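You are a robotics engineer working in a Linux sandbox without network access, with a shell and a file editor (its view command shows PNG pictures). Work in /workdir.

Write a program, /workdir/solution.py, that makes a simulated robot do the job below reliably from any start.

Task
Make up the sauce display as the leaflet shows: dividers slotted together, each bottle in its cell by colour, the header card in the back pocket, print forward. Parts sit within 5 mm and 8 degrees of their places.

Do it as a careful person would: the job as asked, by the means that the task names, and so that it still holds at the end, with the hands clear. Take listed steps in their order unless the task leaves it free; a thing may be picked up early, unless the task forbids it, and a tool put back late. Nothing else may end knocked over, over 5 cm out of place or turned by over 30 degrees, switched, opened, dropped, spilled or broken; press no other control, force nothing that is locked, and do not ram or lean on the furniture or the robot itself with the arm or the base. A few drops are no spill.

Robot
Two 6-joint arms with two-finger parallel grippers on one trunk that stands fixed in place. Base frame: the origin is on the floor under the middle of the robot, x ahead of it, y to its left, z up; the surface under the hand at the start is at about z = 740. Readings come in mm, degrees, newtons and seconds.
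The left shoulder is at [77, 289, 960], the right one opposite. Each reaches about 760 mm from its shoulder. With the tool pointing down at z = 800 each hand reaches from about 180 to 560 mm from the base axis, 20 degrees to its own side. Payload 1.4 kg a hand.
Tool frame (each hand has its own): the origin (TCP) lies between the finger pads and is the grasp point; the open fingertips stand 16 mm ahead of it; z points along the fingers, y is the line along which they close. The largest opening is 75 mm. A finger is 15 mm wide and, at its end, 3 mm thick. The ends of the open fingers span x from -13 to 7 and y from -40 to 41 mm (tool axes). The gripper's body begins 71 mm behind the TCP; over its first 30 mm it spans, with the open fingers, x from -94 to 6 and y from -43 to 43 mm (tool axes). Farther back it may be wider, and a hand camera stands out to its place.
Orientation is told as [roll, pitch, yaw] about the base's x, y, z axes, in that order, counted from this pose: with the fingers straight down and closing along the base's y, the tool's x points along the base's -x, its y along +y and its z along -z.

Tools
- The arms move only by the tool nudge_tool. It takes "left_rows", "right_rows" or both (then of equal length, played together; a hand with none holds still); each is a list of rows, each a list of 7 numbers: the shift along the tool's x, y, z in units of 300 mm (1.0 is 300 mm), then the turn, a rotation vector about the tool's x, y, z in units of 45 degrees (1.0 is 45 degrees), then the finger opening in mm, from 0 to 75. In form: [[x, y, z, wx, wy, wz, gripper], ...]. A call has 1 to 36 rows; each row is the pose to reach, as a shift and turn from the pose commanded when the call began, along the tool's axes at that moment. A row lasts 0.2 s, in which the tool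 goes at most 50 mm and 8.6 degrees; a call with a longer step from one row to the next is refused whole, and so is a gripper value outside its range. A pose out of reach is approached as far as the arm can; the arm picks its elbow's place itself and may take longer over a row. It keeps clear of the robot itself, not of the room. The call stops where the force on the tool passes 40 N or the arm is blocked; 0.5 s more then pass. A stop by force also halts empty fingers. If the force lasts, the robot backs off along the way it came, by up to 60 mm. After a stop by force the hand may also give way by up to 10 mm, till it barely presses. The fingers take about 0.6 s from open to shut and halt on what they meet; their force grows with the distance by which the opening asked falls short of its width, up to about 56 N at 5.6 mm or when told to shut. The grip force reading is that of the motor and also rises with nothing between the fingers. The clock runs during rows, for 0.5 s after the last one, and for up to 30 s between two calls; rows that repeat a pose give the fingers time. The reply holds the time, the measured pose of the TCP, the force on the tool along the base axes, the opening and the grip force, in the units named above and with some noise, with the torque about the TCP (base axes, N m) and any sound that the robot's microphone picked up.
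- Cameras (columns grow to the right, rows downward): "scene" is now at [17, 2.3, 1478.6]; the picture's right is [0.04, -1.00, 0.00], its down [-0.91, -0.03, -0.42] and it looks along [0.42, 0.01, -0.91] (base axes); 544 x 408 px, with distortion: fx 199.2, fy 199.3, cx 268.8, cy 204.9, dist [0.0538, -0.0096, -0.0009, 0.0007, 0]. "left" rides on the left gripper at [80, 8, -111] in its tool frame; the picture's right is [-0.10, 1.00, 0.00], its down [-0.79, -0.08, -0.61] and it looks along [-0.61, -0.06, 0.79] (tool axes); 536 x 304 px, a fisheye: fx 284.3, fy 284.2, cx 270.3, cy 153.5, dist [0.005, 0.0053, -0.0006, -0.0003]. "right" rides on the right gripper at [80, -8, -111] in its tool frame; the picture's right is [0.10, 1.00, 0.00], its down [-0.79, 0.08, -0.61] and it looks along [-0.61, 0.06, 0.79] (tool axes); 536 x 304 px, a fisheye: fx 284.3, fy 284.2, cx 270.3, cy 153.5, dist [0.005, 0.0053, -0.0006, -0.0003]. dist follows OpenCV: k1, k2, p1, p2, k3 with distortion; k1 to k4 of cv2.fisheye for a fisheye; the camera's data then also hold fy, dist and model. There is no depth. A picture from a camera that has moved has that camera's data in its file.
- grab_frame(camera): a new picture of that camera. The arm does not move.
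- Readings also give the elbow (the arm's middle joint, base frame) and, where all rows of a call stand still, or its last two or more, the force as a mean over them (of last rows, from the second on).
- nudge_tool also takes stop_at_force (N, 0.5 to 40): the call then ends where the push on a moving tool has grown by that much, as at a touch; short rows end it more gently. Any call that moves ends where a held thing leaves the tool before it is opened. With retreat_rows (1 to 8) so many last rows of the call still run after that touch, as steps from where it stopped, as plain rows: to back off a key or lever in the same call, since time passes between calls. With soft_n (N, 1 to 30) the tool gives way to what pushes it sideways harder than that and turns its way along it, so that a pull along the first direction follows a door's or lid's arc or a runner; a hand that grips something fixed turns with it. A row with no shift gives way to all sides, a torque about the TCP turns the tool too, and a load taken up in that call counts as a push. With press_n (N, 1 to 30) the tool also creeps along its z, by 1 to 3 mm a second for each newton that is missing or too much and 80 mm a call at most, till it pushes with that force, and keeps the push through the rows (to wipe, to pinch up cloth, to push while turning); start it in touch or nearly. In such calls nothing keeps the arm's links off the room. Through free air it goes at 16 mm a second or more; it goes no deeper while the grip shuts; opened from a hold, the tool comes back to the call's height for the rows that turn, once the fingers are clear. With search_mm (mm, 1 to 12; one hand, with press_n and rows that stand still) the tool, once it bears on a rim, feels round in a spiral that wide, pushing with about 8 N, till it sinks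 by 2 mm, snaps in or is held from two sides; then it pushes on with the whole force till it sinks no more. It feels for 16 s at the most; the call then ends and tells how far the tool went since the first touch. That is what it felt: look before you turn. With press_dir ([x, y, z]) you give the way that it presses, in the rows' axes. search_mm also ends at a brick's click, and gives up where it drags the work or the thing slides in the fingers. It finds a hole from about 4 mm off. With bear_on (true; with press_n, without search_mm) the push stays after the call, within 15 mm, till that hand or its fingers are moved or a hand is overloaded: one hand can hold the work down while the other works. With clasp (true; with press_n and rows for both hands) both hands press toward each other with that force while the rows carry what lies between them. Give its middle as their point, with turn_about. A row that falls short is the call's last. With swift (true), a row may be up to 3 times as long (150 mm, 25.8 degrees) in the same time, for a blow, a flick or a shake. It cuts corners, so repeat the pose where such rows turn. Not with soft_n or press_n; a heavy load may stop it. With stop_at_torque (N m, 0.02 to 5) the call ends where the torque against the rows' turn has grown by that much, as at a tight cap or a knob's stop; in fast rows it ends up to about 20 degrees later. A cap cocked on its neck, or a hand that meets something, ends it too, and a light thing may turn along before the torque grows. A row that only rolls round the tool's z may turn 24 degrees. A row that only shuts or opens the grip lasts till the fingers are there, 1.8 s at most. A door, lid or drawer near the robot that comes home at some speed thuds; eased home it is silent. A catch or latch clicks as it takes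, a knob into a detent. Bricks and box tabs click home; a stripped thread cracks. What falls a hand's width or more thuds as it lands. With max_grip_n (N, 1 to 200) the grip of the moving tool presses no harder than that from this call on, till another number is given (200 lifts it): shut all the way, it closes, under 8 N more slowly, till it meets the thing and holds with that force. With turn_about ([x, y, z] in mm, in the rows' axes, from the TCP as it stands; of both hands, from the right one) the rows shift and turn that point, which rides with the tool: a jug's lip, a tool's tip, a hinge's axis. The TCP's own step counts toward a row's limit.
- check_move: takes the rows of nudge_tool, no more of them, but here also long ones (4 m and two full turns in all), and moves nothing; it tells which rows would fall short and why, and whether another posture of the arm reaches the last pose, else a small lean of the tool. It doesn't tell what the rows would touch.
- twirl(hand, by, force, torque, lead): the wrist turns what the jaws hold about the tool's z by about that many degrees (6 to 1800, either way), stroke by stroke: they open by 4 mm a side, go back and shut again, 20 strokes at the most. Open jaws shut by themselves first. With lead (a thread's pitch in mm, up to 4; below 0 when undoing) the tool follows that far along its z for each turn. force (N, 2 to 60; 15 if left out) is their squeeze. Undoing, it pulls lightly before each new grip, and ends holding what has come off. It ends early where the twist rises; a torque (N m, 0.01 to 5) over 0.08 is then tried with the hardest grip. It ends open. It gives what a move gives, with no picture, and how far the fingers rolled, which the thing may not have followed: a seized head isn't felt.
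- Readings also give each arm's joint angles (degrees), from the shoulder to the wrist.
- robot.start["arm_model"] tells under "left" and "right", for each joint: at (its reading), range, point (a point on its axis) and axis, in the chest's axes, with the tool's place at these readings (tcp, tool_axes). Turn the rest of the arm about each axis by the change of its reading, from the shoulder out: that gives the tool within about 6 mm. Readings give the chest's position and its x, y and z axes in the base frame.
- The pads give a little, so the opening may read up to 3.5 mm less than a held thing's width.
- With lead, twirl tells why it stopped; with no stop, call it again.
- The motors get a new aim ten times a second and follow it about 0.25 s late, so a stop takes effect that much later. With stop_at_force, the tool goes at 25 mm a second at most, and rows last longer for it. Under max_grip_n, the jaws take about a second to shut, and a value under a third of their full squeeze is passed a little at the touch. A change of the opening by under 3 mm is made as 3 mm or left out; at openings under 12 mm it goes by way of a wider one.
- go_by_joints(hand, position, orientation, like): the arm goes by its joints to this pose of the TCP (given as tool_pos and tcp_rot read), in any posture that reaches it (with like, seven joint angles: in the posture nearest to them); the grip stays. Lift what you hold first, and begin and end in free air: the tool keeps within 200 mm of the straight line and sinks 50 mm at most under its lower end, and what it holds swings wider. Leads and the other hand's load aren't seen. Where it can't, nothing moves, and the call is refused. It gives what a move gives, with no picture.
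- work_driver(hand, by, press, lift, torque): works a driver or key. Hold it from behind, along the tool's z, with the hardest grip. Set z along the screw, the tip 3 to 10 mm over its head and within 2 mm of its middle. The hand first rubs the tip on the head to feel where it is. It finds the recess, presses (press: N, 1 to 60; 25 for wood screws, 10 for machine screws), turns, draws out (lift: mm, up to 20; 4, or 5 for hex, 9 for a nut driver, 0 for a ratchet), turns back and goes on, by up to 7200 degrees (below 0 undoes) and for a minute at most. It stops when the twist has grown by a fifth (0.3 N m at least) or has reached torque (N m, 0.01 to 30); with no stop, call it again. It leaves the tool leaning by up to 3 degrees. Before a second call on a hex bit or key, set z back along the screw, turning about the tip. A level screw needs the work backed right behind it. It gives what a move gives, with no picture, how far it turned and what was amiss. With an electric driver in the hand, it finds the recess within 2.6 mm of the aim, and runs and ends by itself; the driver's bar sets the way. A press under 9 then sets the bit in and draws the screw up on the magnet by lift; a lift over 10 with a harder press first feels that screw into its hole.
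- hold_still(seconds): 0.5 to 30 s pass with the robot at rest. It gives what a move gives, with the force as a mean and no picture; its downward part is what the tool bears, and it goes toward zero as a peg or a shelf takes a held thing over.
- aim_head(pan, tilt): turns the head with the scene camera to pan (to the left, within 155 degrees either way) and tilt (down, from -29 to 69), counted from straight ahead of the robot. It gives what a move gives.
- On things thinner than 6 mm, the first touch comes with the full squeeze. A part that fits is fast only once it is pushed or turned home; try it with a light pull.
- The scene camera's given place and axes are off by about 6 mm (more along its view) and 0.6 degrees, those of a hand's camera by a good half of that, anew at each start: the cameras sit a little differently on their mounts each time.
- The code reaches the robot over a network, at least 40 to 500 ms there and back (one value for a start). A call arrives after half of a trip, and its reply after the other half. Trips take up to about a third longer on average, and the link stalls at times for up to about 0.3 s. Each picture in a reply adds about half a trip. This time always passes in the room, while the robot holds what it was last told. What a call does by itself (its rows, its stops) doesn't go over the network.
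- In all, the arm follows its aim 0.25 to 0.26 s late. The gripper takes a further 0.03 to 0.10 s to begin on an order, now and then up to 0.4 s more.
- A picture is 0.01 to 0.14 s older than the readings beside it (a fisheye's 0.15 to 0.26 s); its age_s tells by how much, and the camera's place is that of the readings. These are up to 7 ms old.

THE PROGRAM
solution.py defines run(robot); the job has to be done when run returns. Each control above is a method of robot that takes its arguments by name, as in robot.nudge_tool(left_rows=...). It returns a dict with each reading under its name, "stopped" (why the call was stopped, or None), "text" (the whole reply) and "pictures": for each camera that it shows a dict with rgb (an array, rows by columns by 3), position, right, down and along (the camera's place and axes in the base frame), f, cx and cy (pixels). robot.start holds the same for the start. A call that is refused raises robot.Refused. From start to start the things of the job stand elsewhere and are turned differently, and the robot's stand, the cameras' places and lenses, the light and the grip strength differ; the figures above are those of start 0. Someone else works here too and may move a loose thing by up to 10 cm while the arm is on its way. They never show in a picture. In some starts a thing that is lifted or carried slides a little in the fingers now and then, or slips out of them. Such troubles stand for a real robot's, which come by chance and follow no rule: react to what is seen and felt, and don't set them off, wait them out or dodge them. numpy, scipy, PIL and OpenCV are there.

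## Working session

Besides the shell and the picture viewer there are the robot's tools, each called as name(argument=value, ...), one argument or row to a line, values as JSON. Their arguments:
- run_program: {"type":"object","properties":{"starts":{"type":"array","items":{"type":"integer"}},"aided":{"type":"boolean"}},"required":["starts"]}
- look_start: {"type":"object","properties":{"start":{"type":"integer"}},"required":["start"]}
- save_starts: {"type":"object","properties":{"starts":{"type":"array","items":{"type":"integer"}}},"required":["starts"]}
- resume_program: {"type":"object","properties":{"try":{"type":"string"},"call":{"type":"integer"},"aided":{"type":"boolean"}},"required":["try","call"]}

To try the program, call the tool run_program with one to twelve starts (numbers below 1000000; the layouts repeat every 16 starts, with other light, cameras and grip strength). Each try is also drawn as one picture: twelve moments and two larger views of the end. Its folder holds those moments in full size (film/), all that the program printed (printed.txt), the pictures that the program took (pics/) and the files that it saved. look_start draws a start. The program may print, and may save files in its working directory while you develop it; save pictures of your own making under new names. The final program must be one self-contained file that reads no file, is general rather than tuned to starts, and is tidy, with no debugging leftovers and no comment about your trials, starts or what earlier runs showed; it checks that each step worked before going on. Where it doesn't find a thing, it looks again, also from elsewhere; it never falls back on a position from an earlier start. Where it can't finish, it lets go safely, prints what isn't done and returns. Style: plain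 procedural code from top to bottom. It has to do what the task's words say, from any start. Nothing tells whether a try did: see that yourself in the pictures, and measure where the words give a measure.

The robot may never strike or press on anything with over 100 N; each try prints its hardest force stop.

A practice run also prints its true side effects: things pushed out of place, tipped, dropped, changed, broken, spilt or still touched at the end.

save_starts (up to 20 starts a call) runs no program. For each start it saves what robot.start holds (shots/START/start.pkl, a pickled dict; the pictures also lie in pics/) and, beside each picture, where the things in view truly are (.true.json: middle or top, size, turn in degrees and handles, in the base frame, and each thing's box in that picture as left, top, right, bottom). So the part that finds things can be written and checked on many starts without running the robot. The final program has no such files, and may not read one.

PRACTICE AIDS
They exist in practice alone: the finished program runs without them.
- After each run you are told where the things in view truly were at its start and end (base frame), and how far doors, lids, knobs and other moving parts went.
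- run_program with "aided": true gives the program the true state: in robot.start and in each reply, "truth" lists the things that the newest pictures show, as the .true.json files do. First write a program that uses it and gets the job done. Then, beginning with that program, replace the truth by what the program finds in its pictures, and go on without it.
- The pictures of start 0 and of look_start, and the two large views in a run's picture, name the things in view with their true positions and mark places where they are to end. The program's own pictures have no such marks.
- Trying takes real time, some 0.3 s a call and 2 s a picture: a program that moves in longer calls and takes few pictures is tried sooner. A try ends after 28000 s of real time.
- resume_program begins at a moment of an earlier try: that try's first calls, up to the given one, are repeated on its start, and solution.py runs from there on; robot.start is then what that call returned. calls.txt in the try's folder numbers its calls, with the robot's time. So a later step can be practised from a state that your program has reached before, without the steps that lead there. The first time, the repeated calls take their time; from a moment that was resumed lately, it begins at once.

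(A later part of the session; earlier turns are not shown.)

```bash
cd /workdir; cat src/a_base.py src/b_model.py
```

```text
"""Make up the sauce display: dividers, two rows of bottles, header card.

All poses are 4x4 matrices in the bench frame: its origin is on the bench top under
the middle of the tray, x points to the tray's back, y to its left, z up (mm, degrees).
The pictures are matched against a model of the work station. That tells where the
hands truly are and how a part sits in the fingers.
"""
from functools import cache
from itertools import product
from types import SimpleNamespace

import cv2
import numpy as np
from scipy.ndimage import gaussian_filter1d
from scipy.spatial.distance import cdist
from scipy.spatial.transform import Rotation

SIDE = {"left": 1, "right": -1}
OTHER = {"left": "right", "right": "left"}
BENCH_Z = 740.0
PITCH = 47.4                    # from cell to cell
FLOOR, RIM, POCKET_RIM = 9.5, 57.5, 69.5
POCKET_X = 51.2
STAND_FLOOR = 6.0
DIVIDER_H, CARD_H, BOTTLE_H = 68.0, 185.0, 112.0
LEAFLET_ROW = ("red", "green", "yellow", "green", "red")


class Trouble(Exception):
    """A step did not work out."""


# ---------------------------------------------------------------- poses

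def shift(x=0.0, y=0.0, z=0.0):
    pose = np.eye(4)
    pose[:3, 3] = x, y, z
    return pose


def turn(axis, angle):
    cos, sin = np.cos(np.radians(angle)), np.sin(np.radians(angle))
    i, j = {"x": (1, 2), "y": (2, 0), "z": (0, 1)}[axis]
    pose = np.eye(4)
    pose[i, i], pose[i, j], pose[j, i], pose[j, j] = cos, -sin, sin, cos
    return pose


DOWN = np.diag([-1.0, 1.0, -1.0, 1.0])
inv = np.linalg.inv
norm = np.linalg.norm


def pointing(azimuth, tilt):
    """Fingers closing level, leaning from straight down by tilt towards the azimuth."""
    return turn("z", azimuth) @ turn("y", -tilt) @ DOWN


def apply(pose, points):
    return np.asarray(points, float) @ pose[:3, :3].T + pose[:3, 3]


def displaced(pose, step):
    """The pose shifted by step[:3] and turned about its own origin by step[3:], in outer axes."""
    out = pose.copy()
    out[:3, :3] = Rotation.from_rotvec(step[3:], degrees=True).as_matrix() @ pose[:3, :3]
    out[:3, 3] += step[:3]
    return out


def motion(step, pivot):
    """The rigid motion that displaces things by a step about the pivot."""
    return displaced(shift(*pivot), step) @ shift(*-pivot)


def difference(start, end):
    """The step that displaces start to end."""
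    spin = Rotation.from_matrix(end[:3, :3] @ start[:3, :3].T).as_rotvec(degrees=True)
    return np.r_[end[:3, 3] - start[:3, 3], spin]


def lever(arm):
    """Carries a small step over to a point that lies at arm from the step's origin."""
    out = np.eye(6)
    out[:3, 3:] = np.radians(np.cross(np.eye(3), arm)).T
    return out


def spread(sigmas, pose=np.eye(4)):
    """Covariance of a step, from its standard deviations along the axes of a pose."""
    axes = np.kron(np.eye(2), pose[:3, :3])
    return axes @ np.diag(np.square(sigmas)) @ axes.T


# ---------------------------------------------------------------- shapes of things

PAINTS = {                      # colour of a face that looks up, and of one that looks sideways
    "bench": ((20, 75, 135), (20, 75, 135)),
    "board": ((205, 150, 80), (135, 88, 38)),
    "tray floor": ((185, 135, 68), (135, 88, 38)),
    "wood": ((165, 128, 58), (112, 86, 38)),
    "steel": ((66, 72, 70), (36, 42, 46)),
    "finger": ((38, 38, 36), (38, 38, 36)),
    "red": ((205, 45, 38), (150, 23, 21)),
    "green": ((95, 150, 38), (58, 107, 23)),
    "yellow": ((230, 175, 40), (185, 130, 20)),
    "backdrop": ((130, 130, 130), (130, 130, 130)),
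    "unknown": ((np.nan,) * 3, (np.nan,) * 3),
}
PRINT = (115, 15, 22)


def loft(low, high, paint, printed=(), gap=5.0):
    """A convex solid between two rings of corners, with sample points along its edges."""
    low, high = np.array(low, float), np.array(high, float)
    low2, high2 = np.roll(low, -1, 0), np.roll(high, -1, 0)
    middle = (low + high).mean(0) / 2
    lids = [np.cross(ring[1] - ring[0], ring[2] - ring[0]) for ring in (low, high)]
    normals = np.vstack([np.cross(high2 - low, high - low2), lids])
    spots = np.vstack([(low + low2 + high + high2) / 4, low[0], high[0]])
    normals *= (np.sign(((spots - middle) * normals).sum(1)) / norm(normals, axis=1))[:, None]
    colours = np.where(normals[:, 2:] > 0.7, *np.array(PAINTS[paint], float))
    colours[list(printed)] = PRINT
    starts, runs = np.vstack([low, high, low]), np.vstack([low2 - low, high2 - high, high - low])
    lengths = norm(runs, axis=1)
    counts = (lengths / gap + 0.7).astype(int) * (paint not in ("bench", "unknown"))
    edge = np.repeat(np.arange(len(counts)), counts)
    along = (np.arange(len(edge)) - (np.cumsum(counts) - counts)[edge] + 0.5) / counts[edge]
    return dict(normals=normals, offsets=(spots * normals).sum(1), colours=colours, middle=middle,
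                radius=norm(np.vstack([low, high]) - middle, axis=1).max(),
                points=starts[edge] + runs[edge] * along[:, None], tangents=runs[edge] / lengths[edge, None])


def oblong(xs, ys, z):
    (x0, x1), (y0, y1) = sorted(xs), sorted(ys)
    return [(x0, y0, z), (x0, y1, z), (x1, y1, z), (x1, y0, z)]


def block(xs, ys, zs, paint, printed=()):
    """Its faces are numbered: 0 front, 1 left, 2 back, 3 right."""
    return loft(oblong(xs, ys, zs[0]), oblong(xs, ys, zs[1]), paint, printed)


def bottle(colour, corners=28):
    """A bottle that stands on z = 0."""
    angles = np.arange(corners) * 2 * np.pi / corners
    rings = [np.c_[r * np.cos(angles), r * np.sin(angles), np.full(corners, z)] for r, z in BOTTLE_PROFILE]
    return [loft(rings[i], rings[i + 1], colour, gap=3.0) for i in (0, 1, 2, 4)]


def placed(solids, pose):
    axes, out = pose[:3, :3], []
    for solid in solids:
        normals = solid["normals"] @ axes.T
        out.append(dict(solid, normals=normals, offsets=solid["offsets"] + normals @ pose[:3, 3],
                        middle=apply(pose, solid["middle"]), points=apply(pose, solid["points"]),
                        tangents=solid["tangents"] @ axes.T))
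    return out


def edge_points(solids):
    return np.vstack([solid["points"] for solid in solids])


def stand(half_length, height, foot):
    """A wooden stand that holds a board along its y."""
    rails = [block((s * 2.3, s * 12), (-half_length, half_length), (6, height), "wood") for s in (-1, 1)]
    return rails + [block((-14, 14), (-foot, foot), (0, 5.8), "wood")]


def slotted(half_length, slots, from_top):
    """A divider along its y, standing on z = 0."""
    heights = (33.0, 62.5, DIVIDER_H) if from_top else (35.0, 5.5, 0.0)
    solid_part = (0, heights[0]) if from_top else (heights[0], DIVIDER_H)
    out = [block((-1.5, 1.5), (-half_length, half_length), solid_part, "board")]
    for a, b in zip([None] + slots, slots + [None]):
        rings = [oblong((-1.5, 1.5), (-half_length if a is None else a + w, half_length if b is None else b - w), z)
                 for w, z in zip((2.2, 2.2, 5.2), heights)]
        out += [loft(rings[0], rings[1], "board"), loft(rings[1], rings[2], "board")]
    return out


SLOTS = [PITCH * k for k in (-1.5, -0.5, 0.5, 1.5)]
LONG_STAND, CARD_STAND = shift(-130, 0, STAND_FLOOR), shift(125, 0, STAND_FLOOR)
SHORT_STANDS = [shift(95, y, STAND_FLOOR) @ turn("z", 90) for y in (-250, -195, 195, 250)]
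BENCH = [block((-190, 440), (-650, 650), (-30, 0), "bench")]
LEAFLET = [loft(oblong((165, 440), (40, 650), 0), oblong((270, 440), (40, 650), 400), "unknown")]
STATION = [block((-49, -46), (-117.2, 117.2), (6, RIM), "board", [0]),
           block((46, 49), (-117.2, 117.2), (6, RIM), "board"),
           block((53.5, 56.5), (-117.2, 117.2), (6, POCKET_RIM), "board"),
           block((-49, 56), (117.2, 120.2), (6, RIM), "board", [0, 1]),
           block((-49, 56), (-120.2, -117.2), (6, RIM), "board", [0, 3]),
           block((-46, 46), (-117.2, 117.2), (6, FLOOR - 0.1), "tray floor"),
           block((-57.5, 64.7), (-142.7, 142.7), (0, 6), "steel"),
           block((-57.5, 64.7), (120.2, 128.3), (6, 20.3), "steel"),
           block((-57.5, 64.7), (-128.3, -120.2), (6, 20.3), "steel")]
STATION += placed(stand(80, 21.2, 94), shift(-130)) + placed(stand(90, 54.3, 104), shift(125))
for place in SHORT_STANDS:
    STATION += placed(stand(35, 21.2, 49), shift(z=-STAND_FLOOR) @ place)

BOTTLE_PROFILE = [(20.5, 0), (20.5, 69.8), (10.5, 88.9), (10.5, 93.6), (12.35, 93.6), (12.35, 111.4)]
SHAPES = {"long divider": slotted(116, SLOTS, True), "short divider": slotted(45, [0.0], False),
          "header card": [block((-1.5, 1.5), (-115.5, 115.5), (0, CARD_H), "board", [0])]}
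SHAPES.update({colour: bottle(colour) for colour in LEAFLET_ROW})
HEIGHTS = {"long divider": DIVIDER_H, "short divider": DIVIDER_H, "header card": CARD_H, **dict.fromkeys(LEAFLET_ROW, BOTTLE_H)}

# One finger, level by level: z, x towards the camera, x away from it, inner y, outer y.
FINGER = [(16, 6.8, -3.7, 0.1, 2.7), (7, 6.9, -11.9, 0, 4.2), (-11, 7, -29.2, 1, 7.4), (-50, 7.1, -61.9, 3.2, 23.5)]


def gripper(opening, paint="finger", margin=0.0):
    """The fingers in the tool frame, and the body behind them."""
    out = [block((-95, 10), (-opening / 2 - 30, opening / 2 + 30), (-100, -47), "unknown"),
           block((-95, 10), (-60, 60), (-190, -66), "unknown")]
    for s in (-1, 1):
        rings = [oblong((near + margin, far - margin), (s * (opening / 2 + a - margin), s * (opening / 2 + b + margin)), z + margin)
                 for z, near, far, a, b in FINGER]
        out += [loft(a, b, paint, gap=2.0) for a, b in zip(rings, rings[1:])]
    return out
```

```bash
cd /workdir; cat src/c_vision.py src/d_arm.py
```

```text
# ---------------------------------------------------------------- matching pictures with the model

FAR = 1e4                       # the depth of a ray that meets nothing


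def distort(picture, x, y):
    k1, k2, p1, p2, k3 = picture["dist"]
    r2 = x * x + y * y
    gain = 1 + r2 * (k1 + r2 * (k2 + r2 * k3))
    return x * gain + 2 * p1 * x * y + p2 * (r2 + 2 * x * x), y * gain + p1 * (r2 + 2 * y * y) + 2 * p2 * x * y


def fisheye_gain(picture, angle):
    return 1 + sum(k * angle ** (2 * i + 2) for i, k in enumerate(picture["dist"]))


def project(picture, camera, points):
    """Pixels of bench points; far outside the picture for those that the lens can't see."""
    x, y, z = np.moveaxis((points - camera[:3, 3]) @ camera[:3, :3], -1, 0)
    radius = np.hypot(x, y) + 1e-9
    angle = np.arctan2(radius, z)
    if picture["model"] == "fisheye":
        scale = angle * fisheye_gain(picture, angle) / radius
        x, y = x * scale, y * scale
    else:
        x, y = distort(picture, x / np.maximum(z, 1), y / np.maximum(z, 1))
    pixels = np.stack([picture["f"] * x + picture["cx"], picture["fy"] * y + picture["cy"]], -1)
    return np.where(angle[..., None] < 1.1, pixels, -1000.0)


def rays(picture, camera, pixels):
    u, v = (pixels[..., 0] - picture["cx"]) / picture["f"], (pixels[..., 1] - picture["cy"]) / picture["fy"]
    if picture["model"] == "fisheye":
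        angle = radius = np.hypot(u, v) + 1e-9
        for _ in range(3):
            angle = radius / fisheye_gain(picture, angle)
        ways = np.stack([u * np.sin(angle) / radius, v * np.sin(angle) / radius, np.cos(angle)], -1)
    else:
        x, y = u, v
        for _ in range(6):
            xd, yd = distort(picture, x, y)
            x, y = x + u - xd, y + v - yd
        ways = np.stack([x, y, np.ones_like(x)], -1)
    return (ways / norm(ways, axis=-1, keepdims=True)) @ camera[:3, :3].T


def in_picture(picture, pixels, border=3):
    height, width = picture["rgb"].shape[:2]
    return ((pixels > border) & (pixels < np.array([width, height]) - 1 - border)).all(-1)


def cast(solids, eye, ways):
    """Distance to, and colour of, the first solid along each ray."""
    shape, ways = ways.shape[:-1], ways.reshape(-1, 3)
    depth, colour = np.full(len(ways), FAR), np.full((len(ways), 3), np.nan)
    for solid in solids:
        to = solid["middle"] - eye
        room = to @ to - solid["radius"] ** 2
        near = np.flatnonzero(ways @ to > np.sqrt(room)) if room > 0 else np.arange(len(ways))
        if not len(near):
            continue
        slope = solid["normals"] @ ways[near].T + 1e-12
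        reach = (solid["offsets"] - solid["normals"] @ eye)[:, None] / slope
        entries = np.where(slope < 0, reach, -1e9)
        entry = entries.max(0)
        hit = (entry > 0) & (entry < np.where(slope > 0, reach, 1e9).min(0)) & (entry < depth[near])
        depth[near[hit]] = entry[hit]
        colour[near[hit]] = solid["colours"][entries[:, hit].argmax(0)]
    return depth.reshape(shape), colour.reshape(*shape, 3)


def in_sight(solids, camera, points, slack=1.0):
    ways = points - camera[:3, 3]
    distance = norm(ways, axis=-1)
    return cast(solids, camera[:3, 3], ways / distance[..., None])[0] > distance - slack


def pixel_flow(picture, camera, points, pivot):
    """How the pixels of points move with each part of a small step about the pivot."""
    moves = [np.broadcast_to(e, points.shape) for e in np.eye(3)] + [np.radians(np.cross(e, points - pivot)) for e in np.eye(3)]
    pixels = project(picture, camera, points)
    return np.stack([(project(picture, camera, points + 0.01 * m) - pixels) * 100 for m in moves], -1).clip(-200, 200)


def hues(rgb):
    """How blue, how red and how warm each pixel is, from 0 to 1."""
    r, g, b = np.moveaxis(rgb.astype(np.float32), -1, 0)
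    return np.stack([((b - r) / (b + r + 25) - 0.15) * 5, ((r - g) / (r + g + 15) - 0.35) * 6,
                     ((r - b) / (r + b + 25) - 0.15) * 5], -1).clip(0, 1)


def fit_areas(picture, camera, others, body, pivot, cover, blurs=(6, 6, 4, 4, 2.5, 2.5, 1.5, 1.5), cell=4):
    """Rough fit: the step about the pivot that lays the body's blurred colour areas over the picture's."""
    height, width = (n // cell for n in picture["rgb"].shape[:2])
    seen = cv2.resize(hues(picture["rgb"]), (width, height), interpolation=cv2.INTER_AREA)
    ways = rays(picture, camera, np.dstack(np.meshgrid(np.arange(width), np.arange(height))) * cell + (cell - 1) / 2)
    behind, backdrop = cast(others, camera[:3, 3], ways)
    step, prior = np.zeros(6), inv(cover)
    for blur in blurs:
        depth, colour = cast(placed(body, motion(step, pivot)), camera[:3, 3], ways)
        mine = depth < behind
        colour = np.where(mine[..., None], colour, backdrop)
        known = np.isfinite(colour[..., 0]).astype(np.float32)
        weight = cv2.GaussianBlur(known, (0, 0), blur)[..., None] + 1e-3
        model, real = (cv2.GaussianBlur(a * known[..., None], (0, 0), blur) / weight for a in (hues(np.nan_to_num(colour)), seen))
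        slope = np.stack(np.gradient((model + real) / 2, cell, axis=(1, 0)), -1)
        use = mine & (known > 0) & (np.abs(slope).sum((2, 3)) > 0.002)
        flow = pixel_flow(picture, camera, camera[:3, 3] + ways[use] * depth[use, None], pivot + step[:3])
        jacobian, miss = (slope[use] @ flow).reshape(-1, 6), (model - real)[use].ravel()
        weighted = jacobian.T / (1 + (miss / 0.5) ** 2) / (0.4 * blur) ** 2
        step += np.linalg.solve(weighted @ jacobian + prior, weighted @ miss - prior @ step)
    return step


def match_edges(picture, camera, solids, points, tangents, reach, any_colour):
    """For each edge point in sight: its index, its normal in the picture, and the likeness of the
    model's colour profile to the picture's at half-pixel steps along that normal. With any_colour, a
    profile of the right shape counts too, as for a glossy bottle or a board in front of the leaflet."""
    pixels = project(picture, camera, points)
    index = np.flatnonzero(in_picture(picture, pixels))
    index = index[in_sight(solids, camera, points[index], 0.7)]
    along = project(picture, camera, points[index] + 0.1 * tangents[index]) - pixels[index]
    along /= norm(along, axis=1, keepdims=True) + 1e-12
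    across = along[:, ::-1] * (-1, 1)

    def profile(offsets):
        depth, colour = cast(solids, camera[:3, 3], rays(picture, camera, pixels[index, None] + across[:, None] * offsets[:, None]))
        return np.where(depth[..., None] < FAR, colour, PAINTS["backdrop"][0] if any_colour else np.nan)

    keep = np.abs(np.diff(profile(np.array([-0.12, 0.12])), axis=1)).sum((1, 2)) > 30
    index, along, across = index[keep], along[keep], across[keep]
    model = profile(np.arange(-4.75, 5, 0.5))
    keep = np.isfinite(model).all((1, 2))
    index, along, across = index[keep], along[keep], across[keep]
    if not len(index):
        return index, across, np.zeros((0, 4 * reach + 1))
    model = np.diff(gaussian_filter1d(model[keep], 1.5, axis=1, mode="nearest"), axis=1)[:, 2:-2]
    offsets = np.arange(-3.75 - reach, 4 + reach, 0.5)
    line = pixels[index, None] + across[:, None] * offsets[:, None]
    image = picture["rgb"].astype(np.float32)
    real = sum(cv2.remap(image, (line + a * along[:, None]).astype(np.float32), None, cv2.INTER_LINEAR,
                         borderMode=cv2.BORDER_REPLICATE) for a in (-1.5, 0, 1.5)) / 3
    real = np.lib.stride_tricks.sliding_window_view(np.diff(real, axis=1), model.shape[1], axis=1)
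    likeness = np.einsum("ntc,nsct->ns", model, real)
    if any_colour:
        main = model[np.arange(len(model)), norm(model, axis=2).argmax(1)]
        shape = np.einsum("ntc,nc->nt", model, main) / (norm(main, axis=1, keepdims=True) + 1e-6)
        likeness = np.maximum(likeness, 0.85 * norm(np.einsum("nt,nsct->nsc", shape, real), axis=2))
    return index, across, likeness / np.sqrt(((model ** 2).sum((1, 2))[:, None] + 1) * ((real ** 2).sum((2, 3)) + 60))


def best_offsets(likeness, reach):
    """Offset in pixels and height of each line's best match, near ones first."""
    offsets = np.arange(-reach, reach + 0.1, 0.5)
    best = (likeness - 0.15 * (offsets / reach) ** 2).argmax(1).clip(1, len(offsets) - 2)
    a, b, c = (likeness[np.arange(len(best)), best + k] for k in (-1, 0, 1))
    return offsets[best] + ((a - c) / (2 * np.minimum(a - 2 * b + c, -1e-6))).clip(-1, 1) / 2, b


def fit_edges(picture, camera, others, body, pivot, cover, step=np.zeros(6), reaches=(5, 3, 2), any_colour=False):
    """Fine fit: the body's step about the pivot, the information that the picture holds about it,
    how many edge points should be in sight, and the share of them that were found."""
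    prior = inv(cover)
    for reach in reaches:
        solids = placed(body, motion(step, pivot))
        points, tangents = edge_points(solids), np.vstack([solid["tangents"] for solid in solids])
        index, across, likeness = match_edges(picture, camera, others + solids, points, tangents, reach, any_colour)
        offsets, height = best_offsets(likeness, reach)
        jacobian = np.einsum("na,nab->nb", across, pixel_flow(picture, camera, points[index], pivot + step[:3]))
        more = np.zeros(6)
        for scale in np.geomspace(reach / 1.5, max(0.6, reach / 6), 6):
            weight = ((height - 0.5) * 3).clip(0, 1) / (1 + ((offsets - jacobian @ more) / scale) ** 2) ** 2
            weighted = jacobian.T * weight / (2 * scale) ** 2
            more = np.linalg.solve(weighted @ jacobian + prior, weighted @ offsets - prior @ step)
        step = step + more
    found = (height > 0.6) & (np.abs(offsets - jacobian @ more) < 1)
    return SimpleNamespace(step=step, info=weighted @ jacobian, count=len(index), share=found.sum() / max(len(index), 1))


def fit(picture, camera, others, body, pivot, cover, enough, any_colour=False):
    """The fine fit; if it finds too small a share of the edges, once more after a rough fit."""
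    best = fit_edges(picture, camera, others, body, pivot, cover, any_colour=any_colour)
    if best.share < enough and best.count:
        step = fit_areas(picture, camera, others, body, pivot, cover)
        best = max(best, fit_edges(picture, camera, others, body, pivot, cover, step, (8, 5, 3, 2), any_colour), key=lambda f: f.share)
    return best


def given_camera(picture):
    """The camera's pose in the base frame, as the robot reads it."""
    pose = shift(*picture["position"])
    pose[:3, :3] = Rotation.from_matrix(np.array([picture["right"], picture["down"], picture["along"]]).T).as_matrix()
    return pose


# ---------------------------------------------------------------- where the arms are

LINKS = [(shift(), "z"), (shift(20), "y"), (shift(z=264), "y"), (shift(245, 0, 60), "y"), (shift(74), "z"), (shift(), "x")]
FLANGE = shift(166.3, 0, -44) @ turn("y", 90)
UPPER_ARM, FOREARM, FOREARM_ANGLE = 264.0, np.hypot(245, 60), np.degrees(np.arctan2(245, 60))
LIMITS = np.array([(-120, 120), (-88, 118), (13 - FOREARM_ANGLE, 85), (-88, 88), (-88, 88), (-118, 118)])

# How large the errors of an arm may be: of the base's place, of the tool's place on the wrist, of each
# joint's zero, its sag under load, its play under load, its scale, and a remainder that holds only nearby.
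ERROR_SIZES = np.r_[10, 10, 6, 0.2, 0.2, 0.8, 2, 2, 2, 0.5, 0.5, 0.5,
                    [2.0] * 6, [0.7] * 6, [0.15] * 6, [0.3] * 6, 0.1, 0.08, 0.08, 0.12, 0.12, 0.12]


def shoulder(hand):
    return shift(60, 300 * SIDE[hand], 960)


def link_frames(hand, joints):
    """The frame of each joint and then the tool's, in the base frame."""
    frames = [shoulder(hand)]
    for (offset, axis), angle in zip(LINKS, joints):
        frames.append(frames[-1] @ offset @ turn(axis, angle))
    return np.array(frames[1:] + [frames[-1] @ FLANGE])


def joints_for(hand, tool):
    """The joint angles for a tool pose in the base frame. Out of reach, the elbow is all but straight."""
    wrist = inv(shoulder(hand)) @ tool @ inv(FLANGE)
    swing = np.degrees(np.arctan2(wrist[1, 3], wrist[0, 3]))
    wrist = turn("z", -swing) @ wrist
    pitch, yaw = np.arctan2(-wrist[2, 0], wrist[0, 0]), np.arcsin(wrist[1, 0].clip(-1, 1))
    roll = np.arctan2(-wrist[1, 2], wrist[1, 1])
    out, up = wrist[0, 3] - 20 - 74 * np.cos(pitch), wrist[2, 3] + 74 * np.sin(pitch)
    bend = np.arccos(np.clip((out ** 2 + up ** 2 - UPPER_ARM ** 2 - FOREARM ** 2) / (2 * UPPER_ARM * FOREARM), -1, 0.997))
    lean = np.degrees(np.arctan2(out, up) - np.arctan2(FOREARM * np.sin(bend), UPPER_ARM + FOREARM * np.cos(bend)))
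    elbow = np.degrees(bend) - FOREARM_ANGLE
    return np.array([swing, lean, elbow, np.degrees(pitch) - lean - elbow, np.degrees(yaw), np.degrees(roll)])


def joint_room(joints):
    return np.minimum(joints - LIMITS[:, 0], LIMITS[:, 1] - joints)


def within_reach(hand, tool):
    """The tool pose itself, or the nearest one that the joints allow."""
    joints = joints_for(hand, tool)
    joints[3:] = joints[3:].clip(LIMITS[3:, 0] + 0.5, LIMITS[3:, 1] - 0.5)
    return link_frames(hand, joints)[-1]


def error_basis(job, arm, joints):
    """The tool pose that these joint readings stand for, and how each error displaces it."""
    frames = job.base @ link_frames(arm.hand, joints)
    tool, origins = frames[-1], frames[:6, :3, 3]
    axes = frames[np.arange(6), :3, [2, 1, 1, 1, 2, 0]]
    by_joint = np.vstack([np.radians(np.cross(axes, tool[:3, 3] - origins)).T, axes.T])
    weights = ((apply(tool, (-44, 0, -100)), 0.8, 6), (origins[3], 0.9, 3), (origins[2], 1.2, 2))
    load = sum(mass * (np.arange(6) < borne) * np.cross(at - origins, axes)[:, 2] for at, mass, borne in weights) / 100
    gains = (1, load, np.tanh(load / 0.05), np.radians(joints), 1)
    return tool, np.hstack([lever(tool[:3, 3]), np.kron(np.eye(2), tool[:3, :3])] + [by_joint * gain for gain in gains])


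def tool_pose(job, arm, joints=None):
    """Where the tool truly is, now or at the given joint readings."""
    tool, basis = error_basis(job, arm, arm.joints if joints is None else joints)
    return displaced(tool, basis @ arm.errors)


def tool_doubt(job, arm):
    basis = error_basis(job, arm, arm.joints)[1]
    return basis @ arm.cover @ basis.T


def reading_for(job, arm, goal):
    """What the tool pose will read when the tool is truly at the goal."""
    reading = inv(job.base) @ goal
    for _ in range(3):
        basis = error_basis(job, arm, joints_for(arm.hand, reading))[1]
        reading = inv(job.base) @ displaced(goal, -basis @ arm.errors)
    return reading


def joints_at(job, arm, goal):
    return joints_for(arm.hand, reading_for(job, arm, goal))


def learn(job, arm, seen, info):
    """Takes in that the best fit to a picture, which holds that much information, puts the tool at seen."""
    tool, basis = error_basis(job, arm, arm.joints)
    gain = arm.cover @ basis.T
    arm.errors = arm.errors + gain @ np.linalg.solve(basis @ gain, difference(tool, seen) - basis @ arm.errors)
    arm.cover = arm.cover - gain @ info @ np.linalg.solve(np.eye(6) + basis @ gain @ info, gain.T)
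    arm.cover = (arm.cover + arm.cover.T) / 2
    carry_load(job, arm)


def carry_load(job, arm):
    if arm.load:
        arm.load.pose = tool_pose(job, arm) @ arm.grip


def take_readings(job, reply):
    for hand, arm in job.arms.items():
        roll, pitch, yaw = reply[hand + "_tcp_rot"]
        arm.reading = shift(*reply[hand + "_tool_pos"]) @ turn("z", yaw) @ turn("y", pitch) @ turn("x", roll) @ DOWN
        arm.gap = reply[hand + "_finger_gap"]
        joints = joints_for(hand, arm.reading)
        kept = np.r_[np.ones(len(ERROR_SIZES) - 6), np.exp(-0.02 - np.abs(joints - arm.joints) / 10 - norm(joints - arm.joints) / 30)]
        arm.errors = arm.errors * kept
        arm.cover = arm.cover * np.outer(kept, kept) + np.diag((1 - kept ** 2) * ERROR_SIZES ** 2)
        arm.joints = joints
        carry_load(job, arm)


def new_arm(hand, lens):
    mount = shift(80, 8 * SIDE[hand], -111) @ turn("z", 90 + 5.6 * SIDE[hand]) @ turn("x", -37.8)
    return SimpleNamespace(hand=hand, lens=lens, mount=mount, joints=np.zeros(6), opening=75.0, load=None, grip=None,
                           errors=np.zeros(len(ERROR_SIZES)), cover=np.diag(ERROR_SIZES ** 2))
```

```bash
cd /workdir; cat src/e_look.py src/f_move.py
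```

```text
# ---------------------------------------------------------------- looking

def new_part(kind, pose):
    return SimpleNamespace(kind=kind, pose=pose, settled=True, confirmed=False, done=False)


def is_bottle(part):
    return part.kind in LEAFLET_ROW


def in_tray(pose):
    return abs(pose[0, 3]) < 60 and abs(pose[1, 3]) < 120


def solids_of(parts):
    return [solid for part in parts for solid in placed(SHAPES[part.kind], part.pose)]


def all_but(job, *parts):
    return [other for other in job.parts if not any(other is part for part in parts)]


def hand_masks(job, looking=None):
    """The grippers, as things that hide what lies behind them."""
    return [solid for arm in job.arms.values()
            for solid in placed(gripper(arm.gap, "unknown", 1 if arm is looking else 4), tool_pose(job, arm))]


def landmarks(job):
    """The solids whose places are known well enough to place a camera by, and the other parts' solids."""
    marks = [part for part in job.parts if not is_bottle(part) and part.settled]
    return BENCH + STATION + solids_of(marks), solids_of(all_but(job, *marks))


def grab(job, camera):
    return job.robot.grab_frame(camera=camera)["pictures"][camera]


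def place_hand(job, arm, picture):
    """Learns from a picture of the hand's camera where the hand truly is, and gives that view."""
    tool = tool_pose(job, arm)
    marks, rest = landmarks(job)
    found = fit(picture, tool @ arm.mount, rest + hand_masks(job, arm), marks, tool[:3, 3], tool_doubt(job, arm), 0.7)
    sure = found.count >= 40 and found.share > 0.55
    if sure:
        learn(job, arm, inv(motion(found.step, tool[:3, 3])) @ tool, found.info)
    return SimpleNamespace(picture=picture, camera=tool_pose(job, arm) @ arm.mount, arm=arm, sure=sure)


def look(job, arm):
    return place_hand(job, arm, grab(job, arm.hand))


def pivot_of(part):
    return apply(part.pose, (0, 0, HEIGHTS[part.kind] / 2))


def fit_part(job, view, part, cover):
    """Moves the part to where the view shows it, trusting it least along the line of sight.
    Gives the fit, with whether it is sure and the covariance that remains."""
    others = BENCH + STATION + solids_of(all_but(job, part)) + hand_masks(job, view.arm)
    found = fit(view.picture, view.camera, others, solids_of([part]), pivot_of(part), cover, 0.7, True)
    found.sure, found.cover = found.count >= 15 and found.share > 0.45, cover
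    if found.sure:
        sight = np.r_[pivot_of(part) - view.camera[:3, 3], 0, 0, 0]
        trust = inv(np.eye(6) + found.info @ (spread([0.3, 0.3, 0.3, 0.15, 0.15, 0.15]) + np.outer(sight, sight) * 0.012 ** 2))
        found.cover = inv(inv(cover) + trust @ found.info)
        part.pose = motion(found.cover @ trust @ (inv(cover) + found.info) @ found.step, pivot_of(part)) @ part.pose
    return found


def locate(job, views, part, guesses):
    """Fits the part to all the views, from one guess (a pose and its covariance) after the other
    until one fits well. True if it was seen; if not, it stays where it was thought to be."""
    best_share, best_pose = 0, part.pose
    for part.pose, cover in guesses:
        fits = []
        for view in sorted(views, key=lambda view: not view.sure):
            fits.append(fit_part(job, view, part, fits[-1].cover if fits else cover))
        share = np.average([f.share for f in fits], weights=[f.count + 0.1 for f in fits])
        if any(f.sure for f in fits) and share > best_share + 0.08:
            best_share, best_pose = share, part.pose
        if best_share > 0.7:
            break
    part.pose = best_pose
    return best_share > 0


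def fit_mount(arm, picture, cover):
    """Corrects the camera's place on the gripper from the outline of the fingers; gives the covariance that remains."""
    picture = dict(picture, rgb=np.repeat(picture["rgb"].max(2, keepdims=True), 3, 2).clip(0, 130))
    backdrop = [block((-3000, 3000), (-3000, 3000), (150, 160), "backdrop"), block((-210, -200), (-3000, 3000), (-3000, 3000), "backdrop")]
    pivot = arm.mount[:3, 3]
    found = fit_edges(picture, arm.mount, backdrop, gripper(arm.gap), pivot, cover, reaches=(18, 14, 8, 4, 2))
    if found.share < 0.6:
        return cover
    arm.mount = inv(motion(found.step, pivot)) @ arm.mount
    return inv(inv(cover) + found.info)


def pixel_grid(picture):
    height, width = picture["rgb"].shape[:2]
    return np.dstack(np.meshgrid(np.arange(width), np.arange(height))).astype(float)


def sample(image, pixels):
    """The image's values at an n by m array of pixels, zero outside."""
    return cv2.remap(image, pixels.astype(np.float32), None, cv2.INTER_LINEAR)


def search_station(job, picture):
    """Tries the station's colour pattern all over the bench: the best guess of job.base."""
    camera, middle = shift(z=-BENCH_Z) @ given_camera(picture), shift(500)
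    ways = rays(picture, camera, pixel_grid(picture)[::4, ::4].reshape(-1, 2))
    depth, colours = cast(placed(landmarks(job)[0], middle), camera[:3, 3], ways)
    points = camera[:3, 3] + ways * depth[:, None] - middle[:3, 3]
    near = (np.abs(points) < (200, 220, 200)).all(1)
    points, pattern = points[near], hues(colours[near]) - hues(colours[near]).mean(0)
    seen = cv2.GaussianBlur(hues(picture["rgb"]), (0, 0), 2)
    spots = np.array([(x, y, 0) for x in range(300, 750, 15) for y in range(-300, 301, 15)])
    yaws = range(-30, 31, 10)
    scores = np.array([np.einsum("snc,nc->s", sample(seen, project(picture, camera, spots[:, None] + apply(turn("z", yaw), points))), pattern)
                       for yaw in yaws])
    yaw, spot = np.unravel_index(scores.argmax(), scores.shape)
    return inv(shift(*spots[spot]) @ shift(z=BENCH_Z) @ turn("z", yaws[yaw]))


def place_scene_camera(job, picture):
    """The head camera's pose from the station in its picture, or None."""
    camera = job.base @ given_camera(picture)
    marks, rest = landmarks(job)
    back = lever(-camera[:3, 3])
    cover = back @ spread([6, 6, 9, 0.6, 0.6, 0.6], camera) @ back.T + spread([15, 15, 3, 0.1, 0.1, 4])
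    step = fit_areas(picture, camera, rest, marks, np.zeros(3), cover, (3, 3, 2, 2, 1.2, 1.2), 2)
    found = fit_edges(picture, camera, rest + hand_masks(job), marks, np.zeros(3), cover, step, (3, 2, 2))
    return inv(motion(found.step, np.zeros(3))) @ camera if found.share > 0.5 else None


def sauce_colours(rgb):
    """How well each pixel goes with a red, a green and a yellow bottle, from 0 to 1."""
    hue, saturation, value = cv2.split(cv2.cvtColor(np.nan_to_num(rgb).astype(np.float32) / 255, cv2.COLOR_RGB2HSV))
    hue = (hue + 60) % 360 - 60
    bands = {"red": (-25, 16, 0.45), "green": (68, 150, 0.4), "yellow": (32, 64, 0.47)}
    return {colour: (np.minimum(hue - low, high - hue) / 6 + 0.5).clip(0, 1) * ((saturation - full) * 8 + 0.5).clip(0, 1)
            * ((value - 0.1) * 10).clip(0, 1) for colour, (low, high, full) in bands.items()}


def find_bottles(job, picture, camera, wanted):
    """Tries the top of a bottle all over the bench, and gives the best fits, of each colour as many as wanted."""
    spots = np.array([(x, y, 0.0) for x in range(-280, 320, 5) for y in range(-520, 521, 5) if abs(x) > 70 or abs(y) > 150])
    across = np.cross(spots - camera[:3, 3], (0, 0, 1))
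    across /= norm(across, axis=1, keepdims=True)
    inside = [(0, 108), (-7, 106), (7, 106), (0, 95), (0, 82), (-10, 72), (10, 72), (-14, 64), (14, 64), (0, 68)]
    outside = [(-21, 108), (21, 108), (-29, 70), (29, 70), (0, 143)]
    aside, height = np.array(inside + outside, float).T
    points = spots[:, None] + across[:, None] * aside[:, None] + np.outer(height, (0, 0, 1))
    pixels, distance = project(picture, camera, points), norm(points - camera[:3, 3], axis=-1)
    signs = np.r_[np.ones(len(inside)), np.full(len(outside), -0.8)]
    seen = {colour: sample(image, pixels) for colour, image in sauce_colours(picture["rgb"]).items()}
    ways, solids = rays(picture, camera, pixel_grid(picture)), STATION + solids_of(job.parts)
    usable, found = {colour: in_picture(picture, pixels) * 1.0 for colour in seen}, []
    while len(found) < sum(wanted.values()):
        depth, colours = cast(solids, camera[:3, 3], ways)
        clear = sample(depth.astype(np.float32), pixels) > distance
        if found:
            colours[depth < FAR] = PAINTS[found[-1].kind][0]
        for colour, alike in sauce_colours(colours).items():
            usable[colour] *= clear * (1 - sample(cv2.dilate(alike, np.ones((3, 3))), pixels))
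        scores = {colour: (seen[colour] * usable[colour]) @ signs / (usable[colour] @ (signs > 0) + 2) for colour in seen}
        colour = max((c for c in scores if sum(part.kind == c for part in found) < wanted[c]), key=lambda c: scores[c].max())
        if scores[colour].max() < 0.5:
            break
        best = spots[scores[colour].argmax()]
        near = norm(spots - best, axis=1)
        spot = np.average(spots, 0, (near < 20) * (scores[colour] - scores[colour].max() + 0.1).clip(0))
        others = BENCH + LEAFLET + STATION + solids_of(job.parts + found) + hand_masks(job)
        exact = fit_edges(picture, camera, others, placed(SHAPES[colour], shift(*spot)), spot, spread([8, 8, 0.01, 0.01, 0.01, 0.01]), reaches=(2, 2, 2), any_colour=True)
        if exact.share > 0.25:
            found.append(new_part(colour, shift(*spot + exact.step[:3])))
            solids = solids_of(found[-1:])
        for weights in usable.values():
            weights[near < (38 if exact.share > 0.25 else 15)] = 0
    return found


# ---------------------------------------------------------------- moving

ROW_UNITS = np.repeat([300, 45], 3)
HAND_BALLS = [(x, y, -84, 20) for x in (-76, -44, -12) for y in (-30, 0, 30)]
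HAND_BALLS += [(-44, 0, -120, 34), (-44, 0, -166, 42), (20, 0, -125, 12), (50, 0, -122, 13)]


@cache
def hand_balls(opening):
    """Balls (x, y, z, radius) that cover a hand, in its tool frame."""
    tips = edge_points(gripper(opening))[::4]
    carriers = [(x, s * (opening / 2 + 12), -58, 14) for x in (-7, -35, -60) for s in (-1, 1)]
    return np.vstack([np.c_[tips, np.ones(len(tips))], carriers, HAND_BALLS])


def arm_balls(job, arm, joints, opening):
    """Balls that cover the forearm, the hand with its camera and what it holds, in the bench frame."""
    balls = np.vstack([hand_balls(round(opening)), [*apply(arm.mount, (0, 0, -11)), 18]])
    tool, (elbow, wrist) = tool_pose(job, arm, joints), (job.base @ link_frames(arm.hand, joints))[2:4, :3, 3]
    balls = np.vstack([np.c_[apply(tool, balls[:, :3]), balls[:, 3]], np.c_[np.linspace(elbow, wrist, 6), np.full(6, 55)]])
    return np.vstack([balls, part_balls(arm.load.kind, tool @ arm.grip)]) if arm.load else balls


def part_balls(kind, pose):
    outline = apply(pose, edge_points(SHAPES[kind])[::5])
    return np.c_[outline, np.ones(len(outline))]


def obstacles(job, arm, *ignored):
    """The solids and the other arm's balls, which this arm has to keep clear of."""
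    other = job.arms[OTHER[arm.hand]]
    solids = BENCH + LEAFLET + STATION
    for part in all_but(job, arm.load, *ignored):
        margin = 5 if is_bottle(part) and not part.done else 0
        solids += [dict(solid, offsets=solid["offsets"] + margin, radius=solid["radius"] + margin) for solid in solids_of([part])]
    return SimpleNamespace(solids=solids, middles=np.array([s["middle"] for s in solids]),
                           radii=np.array([s["radius"] for s in solids]), balls=arm_balls(job, other, other.joints, other.opening))


def clearance(balls, around):
    least = min(40, (cdist(balls[:, :3], around.balls[:, :3]) - balls[:, 3:] - around.balls[:, 3]).min() - 10)
    near = cdist(around.middles, balls[:, :3]) - around.radii[:, None] - balls[:, 3] < least
    for i in np.flatnonzero(near.any(1)):
        solid, some = around.solids[i], balls[near[i]]
        least = min(least, ((some[:, :3] @ solid["normals"].T - solid["offsets"]).max(1) - some[:, 3]).min())
    return least


def strain(job, arm, poses, opening, around):
    """How close the poses come to the joints' limits and to obstacles; infinite if one can't be taken."""
    postures = [joints_at(job, arm, pose) for pose in poses]
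    rooms = np.array([joint_room(joints) for joints in postures])
    if rooms.min() < 2:
        return np.inf
    free = min(clearance(arm_balls(job, arm, joints, opening), around) for joints in postures)
    return np.exp(-rooms.min(0) / (8, 8, 14, 8, 14, 25)).sum() + 2 * np.exp(-free / 8) if free > 1 else np.inf


def play(job, moves, **options):
    """Sends arms through commanded poses. Each move is an arm and its poses."""
    for first in range(0, len(moves[0][1]), 36):
        batches = [(arm, [within_reach(arm.hand, aim) for aim in aims[first:first + 36]]) for arm, aims in moves]
        rows = {arm.hand + "_rows": [[*(difference(np.eye(4), inv(arm.aim) @ aim) / ROW_UNITS).tolist(), float(arm.opening)] for aim in aims]
                for arm, aims in batches}
        try:
            reply = job.robot.nudge_tool(**rows, **options)
        except job.robot.Refused as refusal:
            raise Trouble(f"a move was refused: {refusal}")
        take_readings(job, reply)
        why = reply["stopped"] or ("out of reach" in reply["text"] and "out of reach")
        for arm, aims in batches:
            arm.aim = arm.reading if why else aims[-1]
        if why:
            raise Trouble(f"a move ended early: {why}")


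def gently(count):
    """Shares of a way, row by row: a soft start, a soft end and a rest."""
    shares = np.arange(1, np.ceil(count) + 2) / (np.ceil(count) + 1)
    return np.r_[shares ** 2 * (3 - 2 * shares), 1]


def glide(job, steps, pace=20):
    """Moves the aim of each arm straight by its step."""
    shares = gently(max(max(norm(step[:3]) / pace, norm(step[3:]) / 4) for _, step in steps))
    play(job, [(arm, [displaced(arm.aim, step * share) for share in shares]) for arm, step in steps])


def step_to(job, arm, goal):
    """The step that takes the tool from where it is to the goal, and so makes up for the arm's lag."""
    return arm, difference(arm.reading, reading_for(job, arm, goal))


def ease(job, arm, goal):
    glide(job, [step_to(job, arm, goal)])


def rise_by(job, height, *arms):
    """Goes straight up. The aim starts from where the arm is, and leads it by what friction takes."""
    glide(job, [(arm, difference(arm.aim, shift(z=height + 5) @ arm.reading)) for arm in arms], 12)


def leg_length(arm, start, end):
    """The rows that a move by the joints needs."""
    tools = [link_frames(arm.hand, joints)[-1] for joints in np.linspace(start, end, 7)]
    steps = np.array([difference(a, b) for a, b in zip(tools, tools[1:])])
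    return 6 * max(norm(steps[:, :3], axis=1).max() / 30, norm(steps[:, 3:], axis=1).max() / 5.2)


def detours(arm, joints):
    """The posture itself, and those with the tool drawn back, or raised and drawn in towards the shoulder."""
    tool, inward = link_frames(arm.hand, joints)[-1], turn("z", joints[0])[:3, 0] * -1
    others = [joints_for(arm.hand, shift(*(inward * back + (0, 0, rise))) @ tool)
              for rise in (0, 30, 70, 120, 180) for back in (0, 50, 130) if rise or back]
    others.append(joints_for(arm.hand, tool @ shift(z=-70)))
    return [joints] + [other for other in others if joint_room(other).min() > 2]


def find_route(job, arm, end):
    """The shortest clear way to a posture by two detours at the most: a list of postures, or None."""
    around, opening = obstacles(job, arm), max(arm.gap, arm.opening)
    ends = [(tool_pose(job, arm, q)[:3, 3], clearance(arm_balls(job, arm, q, opening), around)) for q in (arm.joints, end)]

    @cache
    def clear(start, stop, margin):
        for joints in np.linspace(start, stop, int(2 * leg_length(arm, start, stop)) + 2):
            at = tool_pose(job, arm, joints)[:3, 3]
            needed = min(margin, *(free - 3 + margin * norm(at - spot) / 120 for spot, free in ends))
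            if clearance(arm_balls(job, arm, joints, opening), around) < needed:
                return False
        return True

    routes = [np.array([arm.joints, a, b, end]) for a in detours(arm, arm.joints) for b in detours(arm, end)]
    routes.sort(key=lambda r: norm(np.diff(r, axis=0) * (2, 2, 2, 1, 1, 0.5), axis=1).sum())
    for margin, route in product((18, 8), routes):
        if all(clear(tuple(route[i]), tuple(route[i + 1]), margin) for i in (0, 2, 1)):
            return route
    return None


def follow(job, arm, route):
    for start, end in zip(route, route[1:]):
        if norm(end - start) > 0.1:
            lag = difference(link_frames(arm.hand, start)[-1], arm.aim)
            rows = leg_length(arm, start, end) + norm(lag[:3]) / 20 + norm(lag[3:]) / 4
            aims = [displaced(link_frames(arm.hand, start + (end - start) * share)[-1], lag * (1 - share)) for share in gently(rows)]
            play(job, [(arm, aims)])


def travel(job, arm, end):
    route = find_route(job, arm, end)
    if route is None:
        raise Trouble(f"no clear way for the {arm.hand} arm")
    follow(job, arm, route)


def set_fingers(job, arm, opening, **options):
    arm.opening = opening
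    play(job, [(arm, [arm.aim] * 2)], **options)


def parked(arm):
    """The posture that keeps the arm out of the head camera's view of the bench."""
    return joints_for(arm.hand, shift(200, 530 * SIDE[arm.hand], 1020) @ pointing(30 * SIDE[arm.hand], 10))
```

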